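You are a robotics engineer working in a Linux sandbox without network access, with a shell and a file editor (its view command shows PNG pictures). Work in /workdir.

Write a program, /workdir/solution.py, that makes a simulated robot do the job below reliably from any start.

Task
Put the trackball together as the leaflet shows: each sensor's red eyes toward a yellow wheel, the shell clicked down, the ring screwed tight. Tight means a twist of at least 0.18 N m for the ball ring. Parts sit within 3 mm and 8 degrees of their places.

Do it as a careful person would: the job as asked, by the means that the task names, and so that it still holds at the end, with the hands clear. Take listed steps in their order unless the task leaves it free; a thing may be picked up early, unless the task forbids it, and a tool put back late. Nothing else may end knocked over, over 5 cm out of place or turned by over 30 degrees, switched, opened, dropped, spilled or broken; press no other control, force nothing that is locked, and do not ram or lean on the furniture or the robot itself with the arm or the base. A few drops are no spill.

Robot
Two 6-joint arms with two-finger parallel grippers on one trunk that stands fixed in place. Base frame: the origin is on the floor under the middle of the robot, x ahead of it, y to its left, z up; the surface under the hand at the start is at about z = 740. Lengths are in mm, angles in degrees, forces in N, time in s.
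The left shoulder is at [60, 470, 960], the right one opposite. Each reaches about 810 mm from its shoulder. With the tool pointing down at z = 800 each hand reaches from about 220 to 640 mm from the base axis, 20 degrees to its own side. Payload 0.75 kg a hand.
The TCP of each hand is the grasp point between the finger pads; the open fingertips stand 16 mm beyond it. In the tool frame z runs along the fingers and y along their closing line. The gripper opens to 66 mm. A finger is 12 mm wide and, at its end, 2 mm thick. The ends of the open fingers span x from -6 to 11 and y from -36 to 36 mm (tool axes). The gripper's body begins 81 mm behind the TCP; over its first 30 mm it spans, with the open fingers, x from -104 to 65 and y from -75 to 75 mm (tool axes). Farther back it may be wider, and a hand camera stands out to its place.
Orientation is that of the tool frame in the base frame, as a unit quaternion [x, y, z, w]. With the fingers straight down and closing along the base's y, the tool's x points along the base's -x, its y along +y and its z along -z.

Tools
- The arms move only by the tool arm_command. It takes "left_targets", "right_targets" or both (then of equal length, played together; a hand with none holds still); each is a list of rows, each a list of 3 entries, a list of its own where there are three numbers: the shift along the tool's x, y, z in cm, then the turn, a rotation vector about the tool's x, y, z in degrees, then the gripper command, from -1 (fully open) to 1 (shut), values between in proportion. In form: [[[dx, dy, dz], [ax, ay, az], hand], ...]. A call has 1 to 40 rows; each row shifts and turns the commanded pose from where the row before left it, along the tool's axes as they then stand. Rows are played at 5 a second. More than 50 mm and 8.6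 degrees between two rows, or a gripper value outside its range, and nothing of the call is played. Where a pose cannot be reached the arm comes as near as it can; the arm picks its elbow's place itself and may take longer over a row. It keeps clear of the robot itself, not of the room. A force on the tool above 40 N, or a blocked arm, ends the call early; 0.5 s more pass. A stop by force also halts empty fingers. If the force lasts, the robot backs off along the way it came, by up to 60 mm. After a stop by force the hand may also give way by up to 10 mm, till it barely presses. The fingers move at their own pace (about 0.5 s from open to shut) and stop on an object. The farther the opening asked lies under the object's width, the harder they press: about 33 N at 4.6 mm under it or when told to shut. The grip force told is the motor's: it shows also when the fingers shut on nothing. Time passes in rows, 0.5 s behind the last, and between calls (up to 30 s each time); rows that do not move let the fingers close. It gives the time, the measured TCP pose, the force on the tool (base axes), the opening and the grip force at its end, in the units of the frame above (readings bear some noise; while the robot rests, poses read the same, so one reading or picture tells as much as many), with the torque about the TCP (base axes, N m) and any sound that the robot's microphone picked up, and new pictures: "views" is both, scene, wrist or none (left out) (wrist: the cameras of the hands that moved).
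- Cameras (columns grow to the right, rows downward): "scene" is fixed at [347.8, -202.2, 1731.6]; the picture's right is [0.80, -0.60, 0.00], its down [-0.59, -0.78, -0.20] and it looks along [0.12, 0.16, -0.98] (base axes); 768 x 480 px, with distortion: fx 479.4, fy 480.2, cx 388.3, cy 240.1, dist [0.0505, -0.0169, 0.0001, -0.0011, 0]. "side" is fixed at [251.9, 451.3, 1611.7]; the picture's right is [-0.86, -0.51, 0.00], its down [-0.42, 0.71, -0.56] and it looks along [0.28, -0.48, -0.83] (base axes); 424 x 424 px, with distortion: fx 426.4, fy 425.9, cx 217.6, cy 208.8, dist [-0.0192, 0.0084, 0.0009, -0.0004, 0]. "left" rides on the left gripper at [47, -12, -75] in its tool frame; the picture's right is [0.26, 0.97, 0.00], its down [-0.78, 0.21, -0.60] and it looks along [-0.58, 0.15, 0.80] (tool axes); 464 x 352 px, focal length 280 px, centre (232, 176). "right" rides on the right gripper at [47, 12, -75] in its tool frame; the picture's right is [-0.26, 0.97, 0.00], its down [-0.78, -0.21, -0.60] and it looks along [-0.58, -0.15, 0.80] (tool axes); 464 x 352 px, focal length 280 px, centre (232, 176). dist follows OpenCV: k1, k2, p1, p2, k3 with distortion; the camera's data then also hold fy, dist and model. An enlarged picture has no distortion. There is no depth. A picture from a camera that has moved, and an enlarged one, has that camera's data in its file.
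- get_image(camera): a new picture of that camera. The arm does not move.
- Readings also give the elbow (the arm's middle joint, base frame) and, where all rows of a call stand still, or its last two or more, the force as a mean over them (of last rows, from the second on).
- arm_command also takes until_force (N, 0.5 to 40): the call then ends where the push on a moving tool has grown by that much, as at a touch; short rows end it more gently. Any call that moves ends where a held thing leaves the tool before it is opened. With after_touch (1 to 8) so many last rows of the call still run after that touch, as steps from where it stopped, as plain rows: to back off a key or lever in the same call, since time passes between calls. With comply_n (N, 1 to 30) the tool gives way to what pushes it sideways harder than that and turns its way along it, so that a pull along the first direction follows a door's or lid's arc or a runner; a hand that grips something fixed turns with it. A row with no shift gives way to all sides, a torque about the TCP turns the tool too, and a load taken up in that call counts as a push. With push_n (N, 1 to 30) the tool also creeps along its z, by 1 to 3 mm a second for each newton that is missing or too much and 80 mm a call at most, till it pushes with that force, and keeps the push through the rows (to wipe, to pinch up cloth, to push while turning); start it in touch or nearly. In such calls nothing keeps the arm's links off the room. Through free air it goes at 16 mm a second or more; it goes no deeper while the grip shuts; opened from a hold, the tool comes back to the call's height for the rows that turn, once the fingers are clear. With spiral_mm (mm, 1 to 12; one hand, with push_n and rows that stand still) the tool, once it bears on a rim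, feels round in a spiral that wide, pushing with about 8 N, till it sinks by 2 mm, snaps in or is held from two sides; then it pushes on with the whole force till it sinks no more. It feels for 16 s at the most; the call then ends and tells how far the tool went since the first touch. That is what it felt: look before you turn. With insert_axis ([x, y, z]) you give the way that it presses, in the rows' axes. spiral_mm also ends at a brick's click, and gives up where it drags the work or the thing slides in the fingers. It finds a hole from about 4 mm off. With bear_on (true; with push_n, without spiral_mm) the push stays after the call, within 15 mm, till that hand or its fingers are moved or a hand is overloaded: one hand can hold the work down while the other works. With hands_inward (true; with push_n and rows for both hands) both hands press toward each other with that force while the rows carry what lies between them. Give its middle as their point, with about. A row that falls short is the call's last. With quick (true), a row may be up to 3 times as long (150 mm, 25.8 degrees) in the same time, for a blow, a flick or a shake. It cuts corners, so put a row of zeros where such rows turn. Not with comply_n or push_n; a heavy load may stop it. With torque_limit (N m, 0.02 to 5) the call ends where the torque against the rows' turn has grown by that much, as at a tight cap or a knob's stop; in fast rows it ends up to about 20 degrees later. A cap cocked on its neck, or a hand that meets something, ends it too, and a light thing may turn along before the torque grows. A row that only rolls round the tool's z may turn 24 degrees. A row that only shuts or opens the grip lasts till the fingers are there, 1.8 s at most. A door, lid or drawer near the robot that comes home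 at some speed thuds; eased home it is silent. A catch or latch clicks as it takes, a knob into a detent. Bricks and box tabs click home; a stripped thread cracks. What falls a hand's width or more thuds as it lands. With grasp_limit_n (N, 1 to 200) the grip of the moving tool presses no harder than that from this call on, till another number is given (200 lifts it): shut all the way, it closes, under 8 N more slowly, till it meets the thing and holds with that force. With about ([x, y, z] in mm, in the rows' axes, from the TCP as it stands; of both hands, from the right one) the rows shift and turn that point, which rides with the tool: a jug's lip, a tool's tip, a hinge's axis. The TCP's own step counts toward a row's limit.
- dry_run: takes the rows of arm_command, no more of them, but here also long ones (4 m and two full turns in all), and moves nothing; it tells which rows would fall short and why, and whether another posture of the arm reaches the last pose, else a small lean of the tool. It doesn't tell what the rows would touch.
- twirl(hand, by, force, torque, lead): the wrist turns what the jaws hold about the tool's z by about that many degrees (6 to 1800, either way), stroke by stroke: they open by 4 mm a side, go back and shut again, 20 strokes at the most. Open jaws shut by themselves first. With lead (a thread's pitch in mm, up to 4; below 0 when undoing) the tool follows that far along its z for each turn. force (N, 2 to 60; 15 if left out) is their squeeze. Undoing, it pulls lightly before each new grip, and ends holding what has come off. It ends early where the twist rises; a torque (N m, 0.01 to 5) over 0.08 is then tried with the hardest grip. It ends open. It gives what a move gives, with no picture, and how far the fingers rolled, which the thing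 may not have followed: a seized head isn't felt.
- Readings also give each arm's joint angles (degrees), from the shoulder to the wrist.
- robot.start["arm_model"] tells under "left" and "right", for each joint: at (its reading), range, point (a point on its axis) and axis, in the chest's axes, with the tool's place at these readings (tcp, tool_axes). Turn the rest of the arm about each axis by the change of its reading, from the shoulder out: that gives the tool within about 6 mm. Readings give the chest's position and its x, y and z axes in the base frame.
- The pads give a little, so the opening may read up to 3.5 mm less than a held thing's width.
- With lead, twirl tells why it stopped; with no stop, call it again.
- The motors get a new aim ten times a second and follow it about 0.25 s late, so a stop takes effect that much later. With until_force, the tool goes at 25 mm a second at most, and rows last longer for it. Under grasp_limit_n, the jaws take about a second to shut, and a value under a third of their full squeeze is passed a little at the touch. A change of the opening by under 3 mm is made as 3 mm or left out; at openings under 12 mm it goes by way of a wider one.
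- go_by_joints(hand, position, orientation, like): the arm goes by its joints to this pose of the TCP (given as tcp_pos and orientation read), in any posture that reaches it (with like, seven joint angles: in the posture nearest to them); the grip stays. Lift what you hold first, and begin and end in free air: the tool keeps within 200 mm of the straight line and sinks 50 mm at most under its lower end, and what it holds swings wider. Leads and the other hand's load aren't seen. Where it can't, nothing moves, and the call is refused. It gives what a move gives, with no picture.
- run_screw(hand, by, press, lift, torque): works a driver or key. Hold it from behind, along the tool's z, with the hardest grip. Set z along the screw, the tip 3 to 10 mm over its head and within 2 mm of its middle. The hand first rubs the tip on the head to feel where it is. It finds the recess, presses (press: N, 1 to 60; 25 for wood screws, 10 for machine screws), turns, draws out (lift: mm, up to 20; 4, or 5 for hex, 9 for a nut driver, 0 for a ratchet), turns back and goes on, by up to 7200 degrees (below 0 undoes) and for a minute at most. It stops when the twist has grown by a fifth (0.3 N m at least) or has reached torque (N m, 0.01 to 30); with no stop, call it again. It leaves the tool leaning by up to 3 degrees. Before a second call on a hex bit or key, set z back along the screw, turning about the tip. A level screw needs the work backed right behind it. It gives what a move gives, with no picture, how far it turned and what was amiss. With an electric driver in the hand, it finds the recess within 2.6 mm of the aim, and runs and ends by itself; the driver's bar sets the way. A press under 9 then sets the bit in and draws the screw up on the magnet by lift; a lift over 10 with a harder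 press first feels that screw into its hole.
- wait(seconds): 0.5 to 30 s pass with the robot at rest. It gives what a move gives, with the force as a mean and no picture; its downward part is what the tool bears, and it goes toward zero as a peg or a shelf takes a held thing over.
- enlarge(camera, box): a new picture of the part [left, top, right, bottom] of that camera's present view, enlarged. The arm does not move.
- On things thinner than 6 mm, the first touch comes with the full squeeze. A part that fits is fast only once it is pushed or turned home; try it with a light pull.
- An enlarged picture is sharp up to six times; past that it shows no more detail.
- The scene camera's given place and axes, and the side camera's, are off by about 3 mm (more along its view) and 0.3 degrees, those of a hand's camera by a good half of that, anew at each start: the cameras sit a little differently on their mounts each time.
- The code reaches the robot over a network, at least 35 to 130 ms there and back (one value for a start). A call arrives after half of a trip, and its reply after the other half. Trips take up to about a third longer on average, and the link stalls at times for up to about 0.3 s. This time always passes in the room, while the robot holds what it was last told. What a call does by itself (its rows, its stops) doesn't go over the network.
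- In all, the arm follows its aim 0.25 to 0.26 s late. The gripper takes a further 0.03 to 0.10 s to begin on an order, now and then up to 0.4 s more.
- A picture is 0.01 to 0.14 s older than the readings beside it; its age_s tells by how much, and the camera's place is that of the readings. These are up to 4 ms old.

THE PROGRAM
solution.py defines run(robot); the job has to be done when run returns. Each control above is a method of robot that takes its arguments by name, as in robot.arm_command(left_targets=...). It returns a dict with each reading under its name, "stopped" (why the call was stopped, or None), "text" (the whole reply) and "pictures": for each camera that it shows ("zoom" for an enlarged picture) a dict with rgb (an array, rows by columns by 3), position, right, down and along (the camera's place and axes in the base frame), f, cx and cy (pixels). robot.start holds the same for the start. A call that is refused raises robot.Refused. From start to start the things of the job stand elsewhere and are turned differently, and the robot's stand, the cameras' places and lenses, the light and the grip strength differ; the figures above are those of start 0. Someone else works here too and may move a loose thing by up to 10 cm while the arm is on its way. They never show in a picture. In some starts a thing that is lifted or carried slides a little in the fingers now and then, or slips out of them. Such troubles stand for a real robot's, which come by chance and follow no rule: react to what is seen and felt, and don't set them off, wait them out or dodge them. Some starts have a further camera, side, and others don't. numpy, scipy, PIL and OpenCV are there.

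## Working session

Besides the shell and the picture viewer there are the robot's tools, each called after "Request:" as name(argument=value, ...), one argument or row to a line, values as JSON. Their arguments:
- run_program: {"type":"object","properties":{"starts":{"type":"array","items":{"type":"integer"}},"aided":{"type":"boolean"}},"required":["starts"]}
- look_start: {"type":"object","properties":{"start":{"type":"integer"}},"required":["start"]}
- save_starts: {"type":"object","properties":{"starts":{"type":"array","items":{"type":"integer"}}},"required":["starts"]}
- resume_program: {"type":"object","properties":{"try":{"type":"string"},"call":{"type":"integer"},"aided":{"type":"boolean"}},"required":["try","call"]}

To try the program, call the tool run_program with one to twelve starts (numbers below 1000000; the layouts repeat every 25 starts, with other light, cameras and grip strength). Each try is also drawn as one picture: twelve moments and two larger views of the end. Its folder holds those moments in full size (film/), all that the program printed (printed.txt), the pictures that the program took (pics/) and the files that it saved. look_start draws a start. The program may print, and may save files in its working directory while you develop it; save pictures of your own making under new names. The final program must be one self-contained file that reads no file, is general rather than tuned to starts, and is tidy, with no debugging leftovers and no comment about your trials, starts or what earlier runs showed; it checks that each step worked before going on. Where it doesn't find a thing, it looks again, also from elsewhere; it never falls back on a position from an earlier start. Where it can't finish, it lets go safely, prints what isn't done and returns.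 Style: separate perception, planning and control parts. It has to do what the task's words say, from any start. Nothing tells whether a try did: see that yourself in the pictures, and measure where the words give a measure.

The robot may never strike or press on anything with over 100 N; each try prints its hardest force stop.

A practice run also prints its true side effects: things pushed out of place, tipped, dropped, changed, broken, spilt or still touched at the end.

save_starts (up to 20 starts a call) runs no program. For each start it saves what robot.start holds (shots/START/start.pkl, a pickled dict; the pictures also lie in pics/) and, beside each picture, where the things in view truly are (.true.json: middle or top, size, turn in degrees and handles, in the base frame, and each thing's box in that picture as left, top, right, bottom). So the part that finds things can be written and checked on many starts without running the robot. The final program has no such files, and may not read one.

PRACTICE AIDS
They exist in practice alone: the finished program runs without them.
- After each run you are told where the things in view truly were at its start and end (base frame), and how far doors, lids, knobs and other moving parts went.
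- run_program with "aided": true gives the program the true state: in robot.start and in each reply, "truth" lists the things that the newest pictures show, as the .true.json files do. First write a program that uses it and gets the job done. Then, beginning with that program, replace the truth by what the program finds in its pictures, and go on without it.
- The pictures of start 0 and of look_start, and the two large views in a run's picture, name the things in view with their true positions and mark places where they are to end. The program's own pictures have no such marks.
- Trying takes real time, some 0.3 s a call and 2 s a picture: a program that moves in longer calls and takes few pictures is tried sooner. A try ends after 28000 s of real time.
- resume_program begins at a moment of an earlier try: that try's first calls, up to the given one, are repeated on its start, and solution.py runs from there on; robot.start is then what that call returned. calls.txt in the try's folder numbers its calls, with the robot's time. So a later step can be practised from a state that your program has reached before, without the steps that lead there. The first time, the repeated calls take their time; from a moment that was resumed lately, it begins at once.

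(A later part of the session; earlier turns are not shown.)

```bash
cd /workdir && cat src/60_arm.py && cat dn.py ed.py && python dn.py 054 | head -80
```

```text
# ----------------------------------------------------------------------------- control: one arm

SLACK = np.array([0.31, 0.66, 0.42, 0.07, 0.08, 0.23])
AIM_SCATTER = np.array([0.11, 0.16, 0.23, 0.13, 0.22, 0.19])
STIFFNESS = np.radians([45.0, 150.0, 170.0, 10.0, 37.0, 10.0]) * 1000
ZERO_SPREAD = np.array([0.7, 0.7, 1.0, 1.5, 2.0, 2.0])
ZERO_DRIFT = np.array([0.1, 0.15, 0.15, 0.3, 0.3, 0.3])
FULL_OPENING = 66.0
TRANSIT = TABLE + 105
NO_FORCE = np.zeros(3)


class Setback(Exception):
    """A step did not go as planned; the job looks again and retries."""


class Arm:
    """Moves the point between the fingertips, making up for the joints' friction, sag and zero errors."""

    def __init__(self, robot, side):
        start = robot.start
        self.robot, self.side, self.sign = robot, side, 1 if side == "left" else -1
        chest = pose(start["chest position"], Rotation.from_matrix(np.array(start["chest axes"]).T).as_matrix())
        self.chain = Chain(start["arm_model"][side], chest)
        self.home = pose((120, 230 * self.sign, 950), DOWN)
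        self.zero_error, self.zero_spread = np.zeros(6), np.diag(ZERO_SPREAD ** 2)
        self.sag = np.array([0.0, 0.32, -0.55, 0.0, -0.08, 0.0])
        self.sag_spread = np.square([0.03, 0.15, 0.15, 0.04, 0.05, 0.05])
        self.sounds = ""
        self.take(start)
        self.aim, self.learnt_at, self.asked = self.hand, self.joints, FULL_OPENING
        lens = apply(inv(self.hand), start["pictures"][side]["position"])
        self.mount = pose(lens, turn(Z * -15 * self.sign) @ turn(Y * -36.65) @ turn(Z * 90))
        self.calibrated = self.oriented = False
        self.load = self.handling = None

    def take(self, reply):
        def read(name):
            return np.array(reply[f"{self.side}_{name}"], float)

        reading = pose(read("tcp_pos"), Rotation.from_quat(read("orientation")).as_matrix()) @ TIP
        rough = read("joint angles")[JOINTS]
        exact = self.chain.inverse(reading, rough)
        self.joints = rough if exact is None else exact
        self.opening, self.twist = float(read("gripper_width")), -read("wrist_torque") @ reading[:3, 2]
        self.sounds += "".join(line for line in reply["text"].splitlines() if line.startswith("heard"))
        self.force = read("ft_force")
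        CLOCK[0] = reply["time_s"]  #dev
        if "heard" in reply["text"]: log('   SOUND', [l for l in reply['text'].splitlines() if 'heard' in l][:2])  #dev

    def call(self, control, **arguments):
        try:
            reply = control(**arguments)
        except self.robot.Refused as refusal:
            raise Setback(f"a move of the {self.side} arm was refused: {refusal}") from refusal
        self.take(reply)
        if reply["stopped"]:
            self.aim = self.chain.forward(self.joints)
            raise Setback(f"the {self.side} arm was {reply['stopped']}")
        if "out of reach" in reply["text"]:
            log(reply["text"])  #dev
            self.aim = self.aim_for(self.joints)
            raise Setback(f"the {self.side} arm fell short")

    @property
    def hand(self):
        return self.chain.forward(self.joints + self.zero_error)

    @property
    def rolled(self):
        """The last joint's angle, counted about the tool's z."""
        return self.joints[5] * self.chain.roll_sign

    @property
    def carried(self):
        """The load where it is now."""
        return Thing(self.load.shape, self.hand @ self.load.frame)

    def learn_errors(self, seen, known, doubt):
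        """Revise the joints' zero errors by a thing seen at one pose and known, within doubt, to be at another.

        Returns the seen pose as the revised hand has it.
        """
        held = inv(self.hand) @ seen
        drift = ZERO_DRIFT * min(1.0, 0.15 + np.abs(self.joints - self.learnt_at).max() / 40)
        self.zero_spread += np.diag(drift ** 2)
        _, points, axes = self.chain.links(self.joints + self.zero_error)
        effect = np.r_[np.radians(np.cross(axes, seen[:3, 3] - points)).T, axes.T]
        miss = np.r_[known[:3, 3] - seen[:3, 3], turn_of(known[:3, :3] @ seen[:3, :3].T)]
        spread = effect @ self.zero_spread @ effect.T + np.diag(np.square(doubt))
        gain = self.zero_spread @ effect.T @ np.linalg.inv(spread)
        self.zero_error = self.zero_error + gain @ miss
        self.zero_spread -= gain @ effect @ self.zero_spread
        self.learnt_at = self.joints
        return self.hand @ held

    def doubt_errors(self):
        self.zero_spread, self.oriented = np.diag(ZERO_SPREAD ** 2), False

    def send(self, steps):
        """Play (shift, turn) steps of the TCP, rounded as the robot rounds them, and keep track of the aim."""
        grip = float(np.clip(1 - 2 * self.asked / FULL_OPENING, -1, 1))
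        for first in range(0, len(steps), 40):
            rows = []
            for shift, spin in steps[first:first + 40]:
                self.aim = stepped(self.aim, shift, spin)
                rows.append([(shift / 10).round(2).tolist(), spin.tolist(), grip])
            self.call(self.robot.arm_command, **{f"{self.side}_targets": rows})

    def play(self, aims):
        here, steps = self.aim, []
        for aim in aims:
            distance, twist = gap(here @ inv(TIP), aim @ inv(TIP))
            for left in range(int(max(distance / 45, twist / 8.3)) + 1, 0, -1):
                change = TIP @ inv(here) @ blend(here, aim, 1 / left) @ inv(TIP)
                steps.append((change[:3, 3].round(1), turn_of(change[:3, :3]).round(1)))
                here = stepped(here, *steps[-1])
        self.send(steps)

    def aim_for(self, readings, way=0.0, force=NO_FORCE):
        """The aim that holds the joints at these readings while they go that way and the hand exerts that force."""
        tool, jacobian = self.chain.jacobian(readings)
        lever = np.linalg.norm((apply(tool, -110 * Z) - self.chain.points[1])[:2])
        lead = way * SLACK + jacobian[:3].T @ force * np.degrees(1) / STIFFNESS
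        return self.chain.forward(readings + self.sag + lead - 0.00315 * lever * np.eye(6)[1])

    def follow(self, *legs, force=NO_FORCE, onward=None):
        """Run through legs of true joint angles; returns how far each joint ends short, and whether it moved.

        On the last leg the joints take up their slack toward the change of angles that is to follow, if one is given.
        """
        here, aims, moved = self.joints, [], False
        for leg in legs:
            readings = np.array(leg) - self.zero_error
            ways = np.clip(np.diff(np.r_[[here], readings], axis=0) * len(leg) / 0.06, -1, 1)
            moved |= np.abs(ways[-1]) > 0.9
            if leg is legs[-1] and onward is not None:
                ways[:] = np.clip(onward / 0.08, -1, 1)
            aims += [self.aim_for(joints, way, force) for joints, way in zip([here, *readings], [ways[0], *ways])]
            aims.append(aims[-1])
            self.sag_spread += (AIM_SCATTER / 3) ** 2 * min(1.0, 0.1 + np.abs(readings[-1] - here).max() / 40)
            here = readings[-1]
        self.play(aims)
        return here - self.joints, moved

    def follow_freely(self, *legs, onward=None):
        """Follow legs through free air, and learn the joints' sag from where they end."""
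        short, moved = self.follow(*legs, onward=onward)
        gain = moved * self.sag_spread / (self.sag_spread + AIM_SCATTER ** 2)
        self.sag += gain * np.clip(short, -1.0, 1.0)
        self.sag_spread *= 1 - gain

    def line(self, start, end, step):
        """True joint angles along a straight line, easing in and out."""
        distance, twist = gap(start, end)
        leg = [self.joints + self.zero_error]
        for share in eased(int(max(distance / step, twist / 4)) + 1, 0.5):
            leg.append(self.chain.inverse(blend(start, end, share), leg[-1]))
            if leg[-1] is None:
                raise Setback(f"the {self.side} arm cannot reach")
        return leg[1:]

    def glide(self, target, step=6.0):
        self.follow_freely(self.line(self.hand, target, step))

    def reachable(self, target):
        hand = self.chain.leaning(target)
        if hand is None:
            raise Setback(f"the {self.side} arm cannot reach")
        return hand

    def back_off(self, height, step):
        self.glide(self.reachable(above(self.hand, height)), step)

    def raised(self, hand):
        return self.reachable(shifted(hand, Z * max(0.0, TRANSIT - hand[2, 3])))

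    def rise(self):
        if self.hand[2, 3] < TRANSIT - 8:
            self.glide(self.raised(self.hand), 9.0)

    def swing(self, target):
        """Go by the joints, at a height between those of both ends."""
        start, end = self.joints + self.zero_error, self.chain.reach(target)
        distance, twist = gap(self.hand, target)
        leg = []
        for share in eased(int(max(distance / 26, twist / 4.7, *np.abs(end - start) / (4, 4, 4, 4, 4, 5))) + 2, 0.7):
            joints = start + (end - start) * share
            hand = self.chain.forward(joints)
            hand[2, 3] = self.hand[2, 3] + (target[2, 3] - self.hand[2, 3]) * share
            levelled = self.chain.inverse(hand, joints)
            leg.append(joints if levelled is None else levelled)
        self.follow_freely(leg)

    def travel(self, target):
        """Go to a pose in free air; unless it is near, go up, across and down."""
        target = self.reachable(target)
        far = np.linalg.norm((target - self.hand)[:2, 3]) > 35
        if far or np.abs(self.chain.reach(target) - self.joints).max() > 40:
            self.rise()
            self.swing(self.raised(target))
        if gap(self.hand, target)[0] > 4 or not far:
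            self.glide(target, 8.0)

    def park(self):
        if gap(self.hand, self.home)[0] > 40:
            self.rise()
            self.swing(self.home)

    def go_home(self):
        """Park by the robot's own joint move, which also makes the aim known."""
        if self.hand[2, 3] < TRANSIT + 55:
            self.park()
        joints = self.chain.reach(self.home)
        aim = self.aim_for(joints - self.zero_error)
        tcp = aim @ inv(TIP)
        self.call(self.robot.go_by_joints, hand=self.side, position=tcp[:3, 3].tolist(),
                  orientation=Rotation.from_matrix(tcp[:3, :3]).as_quat().tolist(),
                  like=np.insert(joints, 2, 0.0).tolist())
        self.aim = aim

    def settle(self, target, within, way=-Z):
        """Come onto the target along the way that leads on from it, until the hand is that near to it sideways."""
        over = shifted(target, -2.5 * way)
        for tries in range(12):
            last = self.line(over, target, 3.0)
            onward = self.line(target, shifted(target, 12 * way), 12.0)[-1] - last[-1]
            self.follow_freely(self.line(self.hand, over, 3.0), last, onward=onward)
            miss = np.abs(self.hand[:3, 3] - target[:3, 3])
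            log('      try', (self.hand - target)[:3, 3], 'q', self.joints, 'dq', self.joints + self.zero_error - last[-1], 'on', onward, 'sag', self.sag, self.force)  #dev
            if max(*miss[:2], miss[2] - 1.0) < within * (1 + max(0, tries - 4) / 4):
                log('   settled', tries + 1, rel(target, self.hand))  #dev
                return
            if self.force[2] > 8.0 and self.hand[2, 3] > target[2, 3] + 1.0:
                break
        raise Setback(f"the {self.side} hand does not come to rest at its place")

    def nudge(self, shift):
        """Shift the aim slowly without turning it, which the arm does most truly."""
        count = int(np.ceil(np.linalg.norm(shift) / 0.9))
        self.play([shifted(self.aim, shift * (k + 1) / count) for k in range(count)])

    def sink(self, target, way=-Z):
        """Go that way until the hand is level with the target or held up; returns how far it is short."""
        lag = 0.0
        while True:
            short = (target - self.hand)[:3, 3] @ way
            if short < 0.6 or lag > (5.5 if self.force[2] > 5.5 else 10):
                return short
            step = np.clip(short, 1.0, 4.0)
            self.nudge(way * step)
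            lag += step - (short - (target - self.hand)[:3, 3] @ way)
            log('      sink', rel(target, self.hand), 'lag %.1f' % lag, self.force)  #dev

    def enclose(self, hand, clear, play):
        """Lower the open fingers from that high to a grip, centred within that play; returns whether they got there."""
        way = (hand - above(hand, 1))[:3, 3]
        for height in (clear, 1.5):
            self.settle(above(hand, height), 0.8, way)
            if self.sink(hand, way) > 3.0:
                return False
            if abs((inv(hand) @ self.hand)[1, 3]) < play:
                break
        return True

    def lean(self, hand, force, rows=3):
        """Aim so far beyond the given pose that the soft joints press with this force there."""
        readings = self.chain.inverse(hand, self.joints + self.zero_error) - self.zero_error
        way = np.clip(self.chain.jacobian(readings)[1][:3].T @ force * np.degrees(10) / STIFFNESS, -1, 1)
        aim = self.aim_for(readings, way, force)
        self.play([blend(self.aim, aim, min(1.0, (k + 1) / rows)) for k in range(rows + 1)])

    def relax(self):
        self.lean(self.hand, NO_FORCE, 2)

    def haul(self, path, friction):
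        """Drag what the fingers hold through these poses, making up for its friction and for what the hand lags."""
        lag = np.zeros(3)
        for target in path:
            way = unit((target - self.hand)[:3, 3] * [1, 1, 0])
            self.follow(self.line(self.hand, target, 5.0), force=friction * way + lag)
            lag += 0.08 * (target - self.hand)[:3, 3] * [1, 1, 0]
            log('      haul', (target - self.hand)[:3, 3], lag, self.force, self.opening)  #dev
            if np.linalg.norm(lag) > 8:
                raise Setback("the base does not slide")
        self.relax()

    def roll(self, degrees, pace):
        """Turn the last joint alone, by at most pace degrees a row."""
        count = max(1, int(np.ceil(abs(degrees) / pace)))
        self.send([(np.zeros(3), Z * round(degrees / count, 1))] * count)

    def idle_twist(self):
        """What the twist reads while the empty hand rolls on by a few degrees."""
        readings = []
        for _ in range(3):
            self.roll(2, 2)
            readings.append(self.twist)
        return np.mean(readings)

    def grip(self, opening):
        self.asked = opening
        self.play([self.aim] * 3)

    def let_go(self, opening):
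        self.relax()
        self.load = None
        self.grip(opening)


def stepped(aim, shift, spin):
    return aim @ inv(TIP) @ pose(shift, turn(spin)) @ TIP


def eased(count, ease):
    """Shares of a way, from just after 0 to 1, closer together at both ends."""
    shares = (np.arange(count) + 1) / count
    return shares - ease * np.sin(2 * np.pi * shares) / (2 * np.pi)
import re,glob,sys,numpy as np
for pat in sys.argv[1:]:
  for f in sorted(glob.glob('runs/%s*/log.txt'%pat)):
    out=[];cur=None;tilt=0;last=''
    for l in open(f):
        m=re.search(r' pick (\w+).*tilt (\d+)',l)
        if m: tilt=m.group(2)
        m=re.search(r'\d seat (\w+)',l)
        if m:
            cur=m.group(1)
            if cur=='sensor': out.append('  T'+tilt+':')
        if ' sink ' in l: last=re.findall(r'\[([^\]]*)\]',l)[-1].split()[2]
        m=re.search(r'down \((\S+) (\S+) (\S+)',l)
        if m and cur=='sensor': out.append('%.1f(%+.1f,F%.0f)'%(float(m.group(3)),float(m.group(1)),float(last)))
        if 'Setback' in l and cur=='sensor': out.append('SB')
        if 'pick' in l: cur=None
    print(f[5:17],*out)
def sub(f,a,b,n=1):
    p='/workdir/src/'+f; s=open(p).read(); assert s.count(a)>=1,(f,a)
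    if n==1: assert s.count(a)==1,(f,a,s.count(a))
    open(p,'w').write(s.replace(a,b))
def block(f,start,end,new):
    p='/workdir/src/'+f; s=open(p).read(); assert s.count(start)==1,(f,start,s.count(start)); i=s.index(start); j=s.index(end,i+1) if end else len(s)
    open(p,'w').write(s[:i]+new+s[j:])
054_start229   T3: 0.1(-0.2,F14)   T9: -0.6(+0.9,F8)
054_start232   T3: -0.7(-0.3,F13)   T8: -0.8(+1.0,F10)
054_start233   T2: -1.0(+0.1,F12)   T6: -0.0(+0.0,F10)
054_start238   T2: -0.9(+0.8,F16)   T8: 0.3(+0.6,F13)
054_start240   T2: -0.3(-0.1,F9)   T15: -0.3(+0.7,F12)
054_start241   T2: 0.6(-0.1,F16)   T4: -0.1(-0.2,F16)
054_start244   T1: 7.5(-0.2,F9) -0.1(-0.4,F9)   T24: 6.9(-0.2,F11) 7.2(+0.1,F12) 4.8(+1.4,F8) 6.8(-0.8,F12) 6.7(-0.0,F9) 4.5(+0.7,F6) SB   T24: 0.1(+0.1,F11)
054_start245   T4: -0.9(-0.3,F12)   T8: -0.6(+0.6,F13)
054_start254   T3: 5.1(-0.7,F10) -0.0(-0.6,F13)   T9: -0.7(+1.2,F12)
054_start257   T5: -0.6(-0.3,F9)   T8: -0.6(+0.8,F11)
054_start269   T1: -1.2(+0.2,F12)   T16: -0.3(+0.2,F11)
054_start270   T3: -0.8(-0.3,F13)   T8: -0.1(+0.3,F18)
```

```bash
cd /workdir && cat src/50_grips.py; ls runs | tail -40
```

```text
# ----------------------------------------------------------------------------- planning: grips

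class Handling:
    """How a kind of thing is gripped and seated. Grips and turns are lists of (cost, pose in the thing's frame).

    Turns leave the thing as good as it was; twists are turns that it makes by itself as the fingers close.
    The fingertips are clear of it at clear mm over their grip. It is let go at one of the drops, in mm over its
    seat, after being lined up entry mm higher.
    """

    def __init__(self, width, openings, grips, turns=None, twists=None, clear=12.0, entry=10.5, drops=(0.0,)):
        self.width, self.openings, self.grips = width, openings, sorted(grips, key=cost_of)
        self.turns = turns or [(0.0, np.eye(4))]
        self.twists = twists or self.turns
        self.clear, self.entry, self.drops = clear, entry, drops

    def holds(self, opening):
        return self.width - 4.0 < opening < self.width + 1.2


def cost_of(option):
    return option[0]


def either_way(*sizes):
    return [0] + [side * size for size in sizes for side in SIDES]


def grips_at(point, depth, spins, pitches, cost=0.0, frame=np.eye(4)):
    """Grips from above with the fingertips so deep beyond a point, pitched about their closing line."""
    return [(cost + 0.7 * abs(pitch), frame @ pose(point, turn(Z * spin) @ turn(Y * pitch) @ DOWN) @ pose(Z * depth))
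            for spin in spins for pitch in pitches]


def roller_grips(middle, shifts):
    costs = {(shift, depth): abs(shift) + 7 * (4 - depth) for shift in shifts for depth in (4.0, 2.5)}
    return [grip for (shift, depth), cost in costs.items()
            for grip in grips_at((middle + shift, 0, 0), depth, (0, 180), either_way(12, 24), cost)]


def sensor_grips():
    """Grips by the board's side edges; those from which the hand's camera sees it edge on cost more."""
    return [grip for pitch in either_way(8, 16, 24, 32)
            for grip in grips_at((0, 0, 5), 4.0, (0, 180), (pitch,), 20.0 * (pitch > 12))]


def endwise(length):
    grips = [grip for y in either_way(2.5) for grip in grips_at((0, y, 0), 2.5, (90, 270), (0,), 2 * abs(y))]
    return Handling(length, (length + 13, length + 8), grips, rolls(either_way(12, 24, 36)))


def rolls(angles, spins=(0,), cost=0.6):
    return [(cost * abs(roll), pose(rotation=turn(Z * spin) @ turn(X * roll))) for roll in angles for spin in spins]


def leans(foot, rolls, pitches):
    """Leans about the foot of a board, out of which its slot rights it."""
    return [(6 * abs(roll) + 4 * abs(pitch), swivel(foot, (roll, pitch, 0))) for roll in rolls for pitch in pitches]


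def free(frames):
    return [(0.0, frame) for frame in frames]


def handles(width, places, spins, depths):
    """Parts of the base, each given by a seat and a place along it, by which the base can be dragged."""
    pitches = either_way(10, 18, 24, 30, 36)
    grips = [grip for (seat, x), depth in itertools.product(places, depths)
             for grip in grips_at((x, 0, -depth), 0.0, spins, pitches, 3 * (depths[0] - depth), seat)]
    return Handling(width, (width + 13, width + 9), grips)


HANDLINGS = {
    ENCODER: Handling(12.0, (24, 20, 17), roller_grips(4.75, either_way(5)), rolls(either_way(10, 20, 30, 40))),
    IDLER: Handling(12.0, (24, 20, 17), roller_grips(0, (0,)), rolls(either_way(10, 20, 30, 40), (0, 180))),
    SENSOR: Handling(24.0, (36, 32), sensor_grips(), leans(-12 * Z, either_way(3), either_way(4, 8)),
                     rolls(either_way(5, 10), cost=3.0), clear=13.0, entry=11.5),
    SHELL: Handling(45.4, (58, 54), grips_at((0, NECK, 27.2), 0.0, range(0, 360, 30), (0,))
                    + grips_at((0, NECK, 27.9), 0.0, range(0, 360, 30), either_way(8, 15)[1:]), clear=8.0, entry=8.0),
    BALL: Handling(38.1, (54, 47), grips_at((0, 0, 0), 4.0, (0,), (0,)),
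                   free(turned(range(0, 360, 30), either_way(12, 24, 36))),
                   clear=14.0, entry=8.5, drops=(14.5, 17.5, 20.5)),
    RING: Handling(53.2, (66, 61), grips_at((0, 0, 3), 0.0, (0,), either_way(12, 24)), free(turned(range(0, 360, 20))),
                   clear=10.0, entry=6.0),
}
FORKS = [(IDLER_SEAT, -16.3), (IDLER_SEAT, 16.3)] + [(seat, 24.8) for seat in ENCODER_SEATS]
HANDLES = [handles(12.7, FORKS, (0, 180), (6, 3)),
           handles(7.65, FORKS, (90, 270), (6, 3)),
           handles(40.2, [(IDLER_SEAT, 0.0)], (90, 270), (6, 3)),
           handles(30.2, [(seat, -0.5) for seat in SENSOR_SEATS], (0, 180), (8.5,))]
BY_THE_WHEEL = Handling(20.0, (32, 27), grips_at((-21.2, 0, 0), 4.0, (0, 180), either_way(12, 24)),
                        rolls(either_way(10, 20, 30)), clear=16.0)
MAKESHIFTS = {ENCODER: [endwise(52.0), BY_THE_WHEEL], IDLER: [endwise(35.0)]}
RESTS_ON_THE_TABLE = (ENCODER, IDLER, SHELL, RING)
DETOUR = 70.0

Stance = collections.namedtuple("Stance", "cost hand opening")
Pick = collections.namedtuple("Pick", "cost arm thing handling grip offset opening progress")


def above(hand, height):
    """The hand drawn back upward in the plane of its fingers."""
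    return shifted(hand, unit(Z - hand[2, 1] * hand[:3, 1]) * height)


def best_stance(arm, options, handling, bodies, limit=np.inf):
    """The cheapest of the (cost, hand) options that is in reach and leaves room for the fingers, or None."""
    best = None
    strained = [(cost + 0.3 * angle(hand[:3, 2], -Z) + arm.chain.stretch(hand), hand) for cost, hand in options]
    for cost, hand in sorted(strained, key=cost_of):
        if cost >= limit:
            break
        cost += arm.chain.strain(hand, above(hand, 35))
        if cost >= limit or room(above(hand, 1.5), handling.width, bodies)[0] < -0.5:
            continue
        for rank, opening in enumerate(handling.openings):
            tips, body = np.min([room(above(hand, height), opening, bodies) for height in (1.5, 10)], 0)
            total = cost + 6 * rank + 4 * max(0, 3.5 - tips) ** 2 + max(0, 20 - body)
            if tips > -0.8 and body > 5 and total < limit:
                best, limit = Stance(total, hand, opening), total
    return best


def plan_seating(arm, goal, grip, bodies, limit=np.inf, keenness=0.0):
    """How to stand the hand to let go of a part, held in this grip, at its goal; keenness is the cost of turning it."""
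    handling, now = HANDLINGS[goal.shape], arm.hand
    hands = [(2 * cost + 15 * rank, shifted(goal.frame, Z * drop) @ spin @ grip)
             for cost, spin in handling.turns for rank, drop in enumerate(handling.drops)]
    options = [(cost + keenness * gap(now, hand)[1], hand) for cost, hand in hands]
    return best_stance(arm, options, handling, bodies, limit)


def plan_pick(arm, thing, handling, bodies, onward, dislike):
    """The cheapest way to take a thing, or None.

    onward(grip, limit) gives the cost of going on with a grip and how far, from 0 to 1, that gets the thing;
    dislike(hand) gives a further cost of the hand's pose.
    """
    best, limit = None, np.inf
    for cost, grip in handling.grips:
        hands = [(extra, thing.frame @ twist @ grip) for extra, twist in handling.twists]
        options = [(extra + dislike(hand), hand) for extra, hand in hands]
        stance = best_stance(arm, options, handling, bodies, limit - cost)
        if stance is not None:
            further, progress = onward(grip, limit - cost - stance.cost)
            if cost + stance.cost + further < limit:
                limit = cost + stance.cost + further
                best = Pick(limit, arm, thing, handling, grip, inv(thing.frame) @ stance.hand, stance.opening, progress)
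    return best


def plan_fetch(arm, part, bench, seat, dislike):
    """How to take a part for a seat, if need be by way of a free spot on the table; with no seat, only to put it by."""
    bodies = bench.bodies(part)
    detour = DETOUR if part.shape in RESTS_ON_THE_TABLE else np.inf

    def onward(grip, limit):
        stance = seat and plan_seating(arm, bench.part_in(seat), grip, bodies, min(limit, detour))
        return (stance.cost, 1) if stance else (detour, 0)

    picks = [plan_pick(arm, part, HANDLINGS[part.shape], bodies, onward, dislike)]
    if not (picks[0] and picks[0].cost < detour):
        picks += [plan_pick(arm, part, makeshift, bodies, lambda grip, limit: (detour + 10, 0), dislike)
                  for makeshift in MAKESHIFTS.get(part.shape, ())]
    return cheapest(picks)


def plan_stand(arm, bench):
    """The free stand, as near to the robot as may be, into which the arm best puts the sensor that it holds."""
    options = []
    for stand in bench.free_stands():
        goal = bench.part_in(stand)
        stance = plan_seating(arm, goal, inv(arm.load.frame), bench.bodies())
        options += [(stance.cost + goal.place[0], stand)] if stance else []
    return min(options, key=cost_of)[1] if options else None


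def plan_glimpse(arm, thing):
    """A grip that heeds no other thing, from over which the thing can be looked at."""
    return plan_pick(arm, thing, HANDLINGS[thing.shape], [], lambda grip, limit: (0.0, 0), lambda hand: 0.0)


def cheapest(plans):
    return min(filter(None, plans), key=cost_of, default=None)


def plan_screw_grip(arm, bench, height):
    """The hand, turned as it is now, with its last joint's axis on the neck's and the fingertips at that height."""
    axes = inv(bench.base.frame)[:3, :3] @ arm.hand[:3, :3]
    return bench.base.frame @ pose((0, NECK, height), turn_between(axes[:, 2], -Z) @ axes) @ pose(X * TIP[0, 3])
050_start179
051_start200
051_start201
051_start202
051_start203
051_start204
051_start205
051_start206
051_start207
051_start208
051_start209
051_start210
051_start211
052_start212
052_start213
052_start214
052_start215
052_start216
052_start217
052_start218
052_start219
052_start220
052_start221
052_start222
052_start223
053_start19
053_start219
053_start44
054_start229
054_start232
054_start233
054_start238
054_start240
054_start241
054_start244
054_start245
054_start254
054_start257
054_start269
054_start270
```

```bash
cd /workdir && grep -n "seat sensor" runs/054_start244/log.txt; awk '/seat sensor/{c++} c>=2' runs/054_start244/log.txt | grep -v " try " | head -130
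```

```text
177: 319 seat sensor left
239: 426 seat sensor left
331: 555 seat sensor left
 426 seat sensor left
 436   see#47 base r12 s0.86 l0.85 /2 n385 (-0.28 1.40 1.36 | -0.4 0.3 0.1)
 436    base [323.3 39.0 740.1 | -0.1 -0.1 yaw 91.2] [-1.02 -0.51  0.38  2.1  -0.39  1.08]
 438   see#48 base r12 s0.81 l0.85 /1 n365 (-0.26 0.08 0.36 | 0.0 -0.1 -0.1)
 438    base [323.1 38.6 740.2 | 0.1 -0.0 yaw 91.1] [-1.03 -0.48  0.38  2.14 -0.41  1.04]
 438   see#49 sensor r5 s0.79 l0.99 /9 n318 (0.21 0.09 0.17 | 0.5 -2.1 0.4)
 438    stance 7 (0.00 0.00 0.00 | 0.0 -0.0 -0.0)
 447    settled 4 (-0.06 -0.13 -0.44 | 0.1 -0.2 -0.1)
 448       sink (-4.11 0.01 -10.85 | 0.1 0.0 -0.2) lag 0.7 [ 1.1 -1.   1.9]
 450       sink (-3.66 0.22 -9.32 | -0.2 0.0 -0.1) lag 3.1 [-5.   6.7  6.8]
 451       sink (-3.56 0.46 -9.28 | -0.3 -0.1 0.0) lag 7.0 [-6.7  7.1 11.1]
 451    down (-0.21 0.60 6.93 | 0.2 -0.1 0.1)
 453   see#50 base r12 s0.78 l0.83 /2 n359 (0.18 0.06 -0.52 | 0.1 0.0 -0.1)
 453    base [323.1 38.8 739.8 | 0.0 0.0 yaw 91.0] [-1.02 -0.49  0.38  2.14 -0.41  1.04]
 453   see#51 sensor r5 s0.80 l0.99 /9 n327 (0.33 0.09 -0.29 | 0.1 0.3 0.1)
 453    stance 7 (0.00 0.00 0.00 | -0.0 -0.0 0.0)
 467    settled 7 (-0.54 0.15 -0.67 | -0.1 0.0 -0.1)
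 468       sink (-4.71 -0.09 -11.28 | -0.1 0.0 -0.2) lag 0.9 [ 1.  -0.9  2.6]
 470       sink (-4.15 -0.06 -9.46 | -0.1 0.0 -0.2) lag 3.0 [-2.4  3.2  6.5]
 471       sink (-4.01 0.28 -9.42 | -0.2 0.0 -0.2) lag 6.9 [ 3.4 -2.1 11.6]
 471    down (0.10 0.42 7.24 | 0.2 0.0 0.2)
 473   see#52 base r12 s0.78 l0.85 /1 n356 (0.00 -0.07 0.13 | -0.1 -0.0 0.1)
 473    base [323.1 38.8 740.0 | 0.0 -0.0 yaw 91.1] [-1.03 -0.49  0.38  2.15 -0.41  1.03]
 473   see#53 sensor r5 s0.80 l0.99 /9 n324 (-0.16 -0.03 0.14 | 0.1 -0.1 -0.0)
 473    stance 7 (0.00 0.00 0.00 | -0.0 0.0 0.0)
 485    settled 6 (-0.26 -0.48 0.81 | -0.1 0.0 -0.2)
 486       sink (-5.92 -1.96 -9.23 | 0.4 -0.6 -0.1) lag 1.0 [-9.1  8.3  3.4]
 488       sink (-3.65 -0.34 -7.79 | 0.1 -0.3 0.1) lag 2.7 [-3.7  3.4  4.4]
 489       sink (-3.43 -0.08 -7.03 | -0.1 -0.3 -0.0) lag 6.0 [-5.7  6.6  8.4]
 489    down (1.40 0.03 4.80 | 0.1 -0.3 0.0)
 491   see#54 base r12 s0.80 l0.85 /1 n366 (-0.38 -0.19 -0.02 | 0.1 -0.0 -0.3)
 491    base [323.4 38.3 740.0 | 0.0 0.0 yaw 90.8] [-1.02 -0.49  0.38  2.14 -0.42  1.03]
 491   see#55 sensor r5 s0.79 l0.99 /9 n335 (1.10 -0.05 -0.99 | -1.8 1.0 -2.1)
 491    stance 8 (0.00 0.00 0.00 | -0.0 -0.0 -0.0)
 505    settled 7 (-0.22 0.09 -0.72 | -0.0 0.1 0.2)
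 506       sink (-5.03 -0.51 -9.99 | 0.2 -0.2 0.2) lag -0.1 [-2.3  2.8  1.5]
 508       sink (-4.13 -0.51 -8.97 | 0.2 -0.2 0.2) lag 2.6 [-2.3  2.6  5.3]
 509       sink (-3.94 -0.13 -8.98 | -0.0 -0.3 0.2) lag 6.5 [-9.1 10.5 11.8]
 509    down (-0.83 -0.27 6.80 | 0.1 -0.3 -0.2)
 511   see#56 base r12 s0.82 l0.86 /1 n368 (0.06 0.22 0.06 | -0.0 0.1 0.1)
 511    base [323.1 38.5 740.0 | -0.1 0.0 yaw 90.8] [-1.02 -0.49  0.38  2.13 -0.42  1.05]
 511   see#57 sensor r5 s0.84 l0.99 /9 n324 (-0.41 0.15 0.34 | 2.0 -0.3 2.4)
 511    stance 8 (0.00 0.00 0.00 | -0.0 -0.0 0.0)
 519    settled 4 (0.11 0.48 1.35 | -0.2 0.2 -0.1)
 521       sink (-4.95 0.46 -11.07 | -0.3 0.2 -0.1) lag 2.9 [-0.2  0.   2.5]
 522       sink (-3.94 0.11 -8.99 | -0.3 0.2 -0.1) lag 4.6 [-7.5  7.   5.5]
 524       sink (-3.79 0.55 -8.96 | -0.4 0.2 -0.1) lag 8.5 [ 3.  -2.8  9.3]
 524    down (-0.02 1.65 6.72 | 0.3 0.2 0.2)
 525   see#58 base r12 s0.80 l0.86 /2 n363 (-0.08 -0.15 -0.29 | -0.1 -0.1 -0.0)
 525    base [323.2 38.4 739.8 | -0.0 -0.0 yaw 90.8] [-1.02 -0.5   0.38  2.14 -0.4   1.05]
 525   see#59 sensor r5 s0.79 l0.98 /9 n319 (-1.13 -0.20 1.01 | -0.1 -1.1 -0.4)
 525    stance 7 (0.00 0.00 0.00 | -0.0 0.0 -0.0)
 536    settled 5 (0.21 -0.11 0.75 | -0.1 0.0 -0.1)
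 537       sink (-4.59 -0.47 -10.06 | -0.2 -0.1 -0.2) lag 1.3 [-1.3  1.3  2.4]
 539       sink (-4.05 0.28 -7.80 | -0.2 0.0 -0.1) lag 3.0 [-1.4  0.8  4.2]
 540       sink (-3.49 0.34 -6.74 | -0.3 0.0 -0.2) lag 5.8 [-2.1  1.   5.7]
 540    down (0.72 -0.43 4.55 | 0.2 0.0 0.3)
 540 Setback: the sensor does not go into its seat.
 555 survey scene shell(498 -178 748;77)3.8 base(324 38 740;91)2.3 leaflet(686 -148 740;-99)1.5 roller h(535 167 739;-80)1.8 shell ho(522 -248 740;-90)2.6 ball(567 -289 768;-3)2.5 ring(469 -348 746;-6)2.1 idler ro(184 -306 747;90)0.4 idler ro(165 -328 747;10)0.4
 555 seat sensor left
 572   see#60 base r30 s0.85 l0.87 /2 n382 (0.61 0.91 -0.16 | -0.1 -0.2 -0.3)
 572    base [324.0 38.1 740.0 | 0.0 -0.0 yaw 91.2] [-1.15 -0.49  0.37  2.38 -0.54  1.13]
 574   see#61 base r12 s0.81 l0.77 /1 n371 (-0.45 -0.02 0.02 | 0.1 0.2 -0.1)
 574    base [324.0 37.8 740.0 | -0.1 0.0 yaw 91.1] [-1.11 -0.49  0.36  2.3  -0.49  1.22]
 574   see#62 sensor r5 s0.82 l0.99 /9 n331 (3.13 -0.09 -5.85 | -0.0 -1.1 0.4)
 574    stance 7 (0.00 0.00 0.00 | -0.0 -0.0 -0.0)
 586    settled 5 (0.06 -0.44 -0.31 | -0.1 0.2 0.1)
 587       sink (-4.66 -1.48 -8.81 | 0.4 -0.4 0.1) lag -0.9 [-8.   8.   2.3]
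 589       sink (-3.73 -0.59 -7.69 | 0.1 -0.3 -0.0) lag 1.8 [-7.   7.4  4.3]
 590       sink (-3.64 -0.13 -6.68 | 0.0 -0.3 -0.0) lag 4.8 [-2.6  1.2  6.1]
 592       sink (-2.00 0.16 -3.26 | -0.0 -0.4 -0.1) lag 5.0 [-7.2  8.   7.2]
 593       sink (-1.14 0.30 -2.84 | -0.1 -0.3 -0.1) lag 8.0 [ 0.9 -0.6 10.9]
 593    down (0.09 0.36 0.06 | 0.1 -0.3 0.2)
 593   see#63 sensor r5 s0.90 l0.93 /9 n243 (0.37 0.03 -0.11 | -0.3 -1.2 0.0)
 593    gave way 0.38562697152081715 1.2705752990326973
 599   see#64 base r12 s0.80 l0.79 /1 n367 (0.52 0.48 0.13 | 0.0 -0.1 -0.1)
 599    base [323.6 38.3 740.1 | 0.0 0.0 yaw 91.0] [-1.11 -0.5   0.37  2.29 -0.52  1.21]
 599   see#65 sensor r4 s0.92 l0.96 /7 n311 (0.52 0.19 -0.16 | 0.3 -1.2 -0.1)
 613   see#66 base r12 s0.89 l0.93 /3 n398 (-0.35 -3.82 -0.69 | -0.3 -0.2 0.1)
 613    base [326.4 37.0 739.9 | 0.0 -0.1 yaw 91.3] [-1.08 -0.53  0.31  2.54 -0.51  1.35]
 613   see#67 encoder roller r4 s0.90 l0.75 /1 n402 (0.05 -0.32 0.08 | -0.6 0.4 -0.1)
 613   see#68 encoder roller r4 s0.90 l0.64 /2 n352 (-0.14 0.44 0.06 | 0.4 0.3 -0.0)
 613   see#69 idler roller r4 s0.99 l1.00 /2 n177 (0.19 -0.37 -1.33 | -0.4 -1.9 0.7)
 613   see#70 sensor r4 s0.78 l0.84 /9 n352 (0.73 0.14 0.56 | 1.0 3.6 -0.2)
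 613   see#71 sensor r4 s0.72 l0.79 /7 n342 (-0.04 0.55 0.09 | -0.4 3.9 0.0)
 628   see#72 base r30 s0.87 l0.99 /3 n398 (0.55 0.36 -0.60 | 0.2 -0.0 0.4)
 628    base [326.9 37.5 740.0 | -0.0 0.0 yaw 91.3] [ 0.83 -0.2  -0.08 -1.9  -1.6   0.58]
 631   see#73 base r12 s0.85 l0.97 /1 n386 (-0.06 -0.41 0.18 | 0.0 0.2 -0.0)
 631    base [327.4 37.8 740.1 | -0.1 0.0 yaw 91.3] [ 0.82 -0.2  -0.07 -1.88 -1.69  0.57]
 638   see#74 shell r18 s0.90 l1.00 /2 n244 (1.17 -2.45 2.67 | -0.0 -0.2 -0.2)
 638 pick shell right [500.2 -177.5 750.7 | 0.2 -0.0 yaw 76.4] cost 1 w 45.4 58 prog 1 tilt 0
 640   see#75 shell r6 s0.94 l1.00 /1 n230 (-0.10 -0.19 0.12 | 0.0 -0.1 -0.0)
 648    settled 4 (0.35 -0.06 0.39 | -0.0 0.0 0.1)
 650       sink (-0.41 -0.64 -4.43 | 0.1 -0.2 0.1) lag 0.8 [1.5 0.3 1.5]
 651       sink (0.22 -0.25 -0.52 | 0.1 -0.1 0.0) lag 0.9 [-0.2 -0.2  2.8]
 651    at (0.22 -0.25 -0.52 | 0.1 -0.1 0.0)
 653    width 44.1
 656    lifted [-1.08 -0.79 -3.03] [-1.  -0.4 -5.8]
 656   see#76 shell r5 s0.84 l1.00 /1 n167 (-0.12 -0.14 -0.17 | 0.0 0.2 0.2)
 656 seat shell right
 663 Setback: the right arm was stopped in row 5 (right hand): the held thing left the tool; the commanded pose is now the measured one.
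 676 survey scene shell(340 55 748;104)3.3 leaflet(686 -148 740;-99)1.5 roller h(535 167 739;-80)1.8 shell ho(522 -248 740;-90)6.3 ball(568 -289 768;-0)2.5 ring(469 -348 746;0)2.2 sensor(375 2 752;110)1.3 sensor(275 -7 752;70)0.6 sensor(286 -11 752;70)0.6 idler ro(172 -303 747;88)0.4 idler ro(265 -4 746;91)0.4
 694   see#77 shell r18 s0.67 l0.99 /4 n156 (-2.95 7.29 7.91 | 1.6 -0.6 -4.7)
 694 pick shell left [333.9 50.5 755.9 | 0.6 1.6 yaw 99.1] cost 71 w 45.4 58 prog 0 tilt 2
 697   see#78 shell r6 s0.66 l0.98 /3 n149 (-0.29 0.63 -0.59 | 2.1 1.3 0.2)
 699    settled 1 (-0.88 -0.34 0.17 | -0.0 -0.1 -0.0)
 700       sink (-0.60 0.15 -6.34 | -0.1 0.0 0.0) lag 2.5 [-1.8  4.1  6.2]
 702       sink (-0.24 1.14 -5.84 | -0.3 0.2 0.0) lag 6.0 [-3.1  5.1 10.9]
 702    width 57.6
 702 Setback: the grip on the shell failed.
 717 survey scene shell(340 53 748;104)3.4 leaflet(686 -148 740;-99)1.5 roller h(535 167 739;-80)1.8 shell ho(522 -248 740;-90)6.3 ball(567 -289 768;-1)2.5 ring(468 -347 750;-0)2.1 sensor(378 1 752;100)1.2 sensor(281 -9 752;40)0.7 idler ro(265 -6 746;91)0.4
 733   see#79 shell r18 s0.92 l1.00 /4 n213 (-3.17 4.67 7.99 | 9.8 4.7 -0.3)
 733 pick shell left [336.7 48.9 756.0 | -4.7 9.8 yaw 104.0] cost 75 w 45.4 58 prog 0 tilt 11
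 736   see#80 shell r6 s0.90 l1.00 /1 n201 (-0.21 0.27 0.18 | 0.0 0.2 -0.0)
 740    settled 2 (-0.31 -0.34 -0.98 | 0.1 -0.2 -0.0)
 742       sink (-0.40 -0.06 -4.77 | 0.1 -0.0 -0.0) lag -0.2 [-2.   3.9  1.8]
 743       sink (0.87 -0.18 0.09 | 0.1 -0.0 -0.2) lag -1.3 [-3.   3.7  3.7]
 743    at (0.87 -0.18 0.09 | 0.1 -0.0 -0.2)
 744    width 44.1
 747    lifted [ 0.23 -0.77 -3.38] [ 2.3 -3.4 -5.1]
 747   see#81 shell r5 s0.87 l1.00 /2 n176 (-0.26 0.22 0.02 | 0.0 -0.3 -1.4)
 747 lay down shell [296.6 249.4 769.2 | 0.0 0.3 yaw -88.6]
 767       sink (0.52 0.10 -21.16 | -0.3 -0.2 -0.1) lag -0.6 [1.4 0.6 2.6]
 768       sink (0.76 -0.01 -16.68 | -0.2 -0.2 -0.1) lag -1.1 [1.7 0.  1.8]
 770       sink (0.74 -0.10 -13.20 | -0.3 -0.1 -0.1) lag -0.5 [ 0.6 -0.8  1.7]
 771       sink (0.49 0.47 -9.62 | -0.2 -0.1 -0.1) lag -0.1 [0.8 0.5 7.2]
 773       sink (0.66 0.42 -9.21 | -0.0 -0.1 -0.1) lag 3.5 [-2.2  3.2 14.1]
 774       sink (0.76 0.21 -9.11 | -0.0 -0.1 -0.1) lag 7.4 [-6.9  7.  27.6]
 797   see#82 base r30 s0.77 l0.98 /4 n365 (-0.96 3.54 -0.03 | -0.1 0.1 0.1)
 797    base [325.9 38.1 740.0 | -0.0 -0.0 yaw 91.3] [-1.36 -0.48  0.2   2.54 -0.37  1.03]
```

```bash
cd /workdir && python dn.py 04 05 | awk '{ if (NF>5) print }' | head -60; grep -h "gave way" runs/05*/log.txt | awk '{print $(NF-1), $NF}' | sort -n | tail -30
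```

```text
048_start145   T3: -0.3(-0.3,F10)   T6: SB SB SB SB SB SB SB SB SB SB SB SB SB   T25: 1.8(-3.2,F8)   T3: -0.7(+0.8,F13) SB SB SB SB   T5: 0.0(+0.3,F10) SB   T11: -0.7(-0.0,F16) SB SB
048_start155   T3: -0.3(-0.1,F14)   T3: SB SB SB   T2: 6.8(-0.4,F9) 0.6(-0.6,F11) SB SB SB SB SB SB SB SB SB SB SB
048_start157   T3: -0.4(+0.1,F14)   T11: SB SB SB SB SB SB SB SB   T4: -0.2(-0.3,F10) SB SB SB SB SB SB SB SB SB SB SB SB SB
049_start19/   T1: SB 0.4(-0.5,F8)   T3: -0.2(-0.9,F10)   T24: SB 9.5(+0.6,F8) 10.7(+1.4,F8) 4.1(+2.1,F12) 5.6(+0.4,F6) 9.8(+0.9,F6) 9.2(+1.7,F8) SB 7.6(+1.1,F8) 7.3(+1.6,F9) 5.7(+2.3,F8) 3.5(+0.6,F10) -3.2(-1.7,F4) SB SB SB SB SB SB SB SB SB SB SB SB SB SB SB SB SB SB SB SB SB SB
049_start20/   T3: SB -0.6(-0.8,F10)   T1: -0.2(+1.1,F10)   T11: SB 2.4(+1.6,F8) SB SB SB SB SB SB SB SB SB SB SB SB SB
049_start22/   T2: SB -0.0(-0.6,F12)   T2: -0.7(-0.0,F12)   T1: SB 1.9(+0.2,F8)   T1: -0.8(+1.4,F14)
049_start4/l   T3: SB 0.8(-0.4,F8)   T1: 1.0(+1.8,F8)   T9: SB SB SB SB SB SB SB SB SB SB SB SB SB SB SB SB SB SB SB SB SB SB SB SB
049_start5/l   T3: SB 0.5(-0.2,F12)   T1: 0.4(-0.0,F14)   T9: SB 1.2(+0.6,F9)   T3: 0.5(+0.2,F11)
049_start7/l   T2: SB 5.2(+0.1,F13) 0.1(-0.1,F12)   T1: -0.8(+1.2,F12)   T10: SB 4.2(+1.6,F12) 7.3(+1.4,F7) 7.8(+1.6,F10) 0.2(+0.6,F12)   T3: 0.4(-0.5,F10)
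050_start140   T1: -0.8(+0.2,F10)   T14: -0.3(-1.6,F17) SB
050_start155   T3: -0.3(+0.1,F12)   T8: 7.2(-0.8,F10) 7.1(-1.6,F9) -0.4(+1.5,F9)
050_start169   T1: -0.1(-0.7,F10)   T18: 8.3(+0.1,F8) 9.5(-0.8,F13) 0.7(-0.3,F12)
050_start179   T2: -0.7(-0.4,F11)   T11: 0.3(+0.2,F6)   T2: -0.6(+0.4,F13)
053_start19/   T3: 0.2(-0.1,F12)   T16: 1.1(-0.8,F12)   T3: -0.2(+0.0,F12)
053_start219   T2: -0.6(+0.3,F12)   T18: 13.4(-0.8,F12) 5.5(-2.2,F15) SB   T18: SB   T18: 10.0(-1.1,F10) 9.5(-0.2,F10) 10.1(+0.7,F8) 5.2(-2.2,F13) 2.1(-1.7,F11)   T3: 0.1(-0.3,F13)
054_start244   T1: 7.5(-0.2,F9) -0.1(-0.4,F9)   T24: 6.9(-0.2,F11) 7.2(+0.1,F12) 4.8(+1.4,F8) 6.8(-0.8,F12) 6.7(-0.0,F9) 4.5(+0.7,F6) SB   T24: 0.1(+0.1,F11)
054_start254   T3: 5.1(-0.7,F10) -0.0(-0.6,F13)   T9: -0.7(+1.2,F12)
0.7143028618023853 4.153536869795821
0.7234577860163545 0.19776856229028622
0.7250716698778941 3.3592451383840904
0.7322327913774527 1.8534359786106003
0.7485368289296133 4.099110254804379
0.7922840125957293 1.1719856861838422
0.8139890043371313 1.6700453489721483
0.8348614360426418 4.476841483711785
0.8643181682865756 4.096320270303837
0.9100909453300203 2.7358020073824125
0.9141601336971072 0.8914698430994765
0.9314096019217584 4.836514744308119
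0.9653972270544016 1.6605305023280863
0.9659313973985931 4.367203980741279
1.0563629003961823 5.721178597227163
1.086314287408378 5.116541461807256
1.089113642047546 6.252014971079112
1.122263098417206 3.162761441685687
1.1866831136573077 4.762087949813836
1.2797873931693884 4.210268182451671
1.2858898460246597 4.2036706670126796
1.3047686068006725 3.461719109160919
1.3804892605512473 6.30119233704165
1.5485764872358803 7.655037994881521
1.8724770251488216 1.5920214627326668
2.0356122871952174 2.338941651482815
3.9414254846161088 3.0289260543363787
4.054013276069982 2.729355615042596
4.079025391965098 1.4535593909158229
4.369309299142031 2.7449765178855725
```

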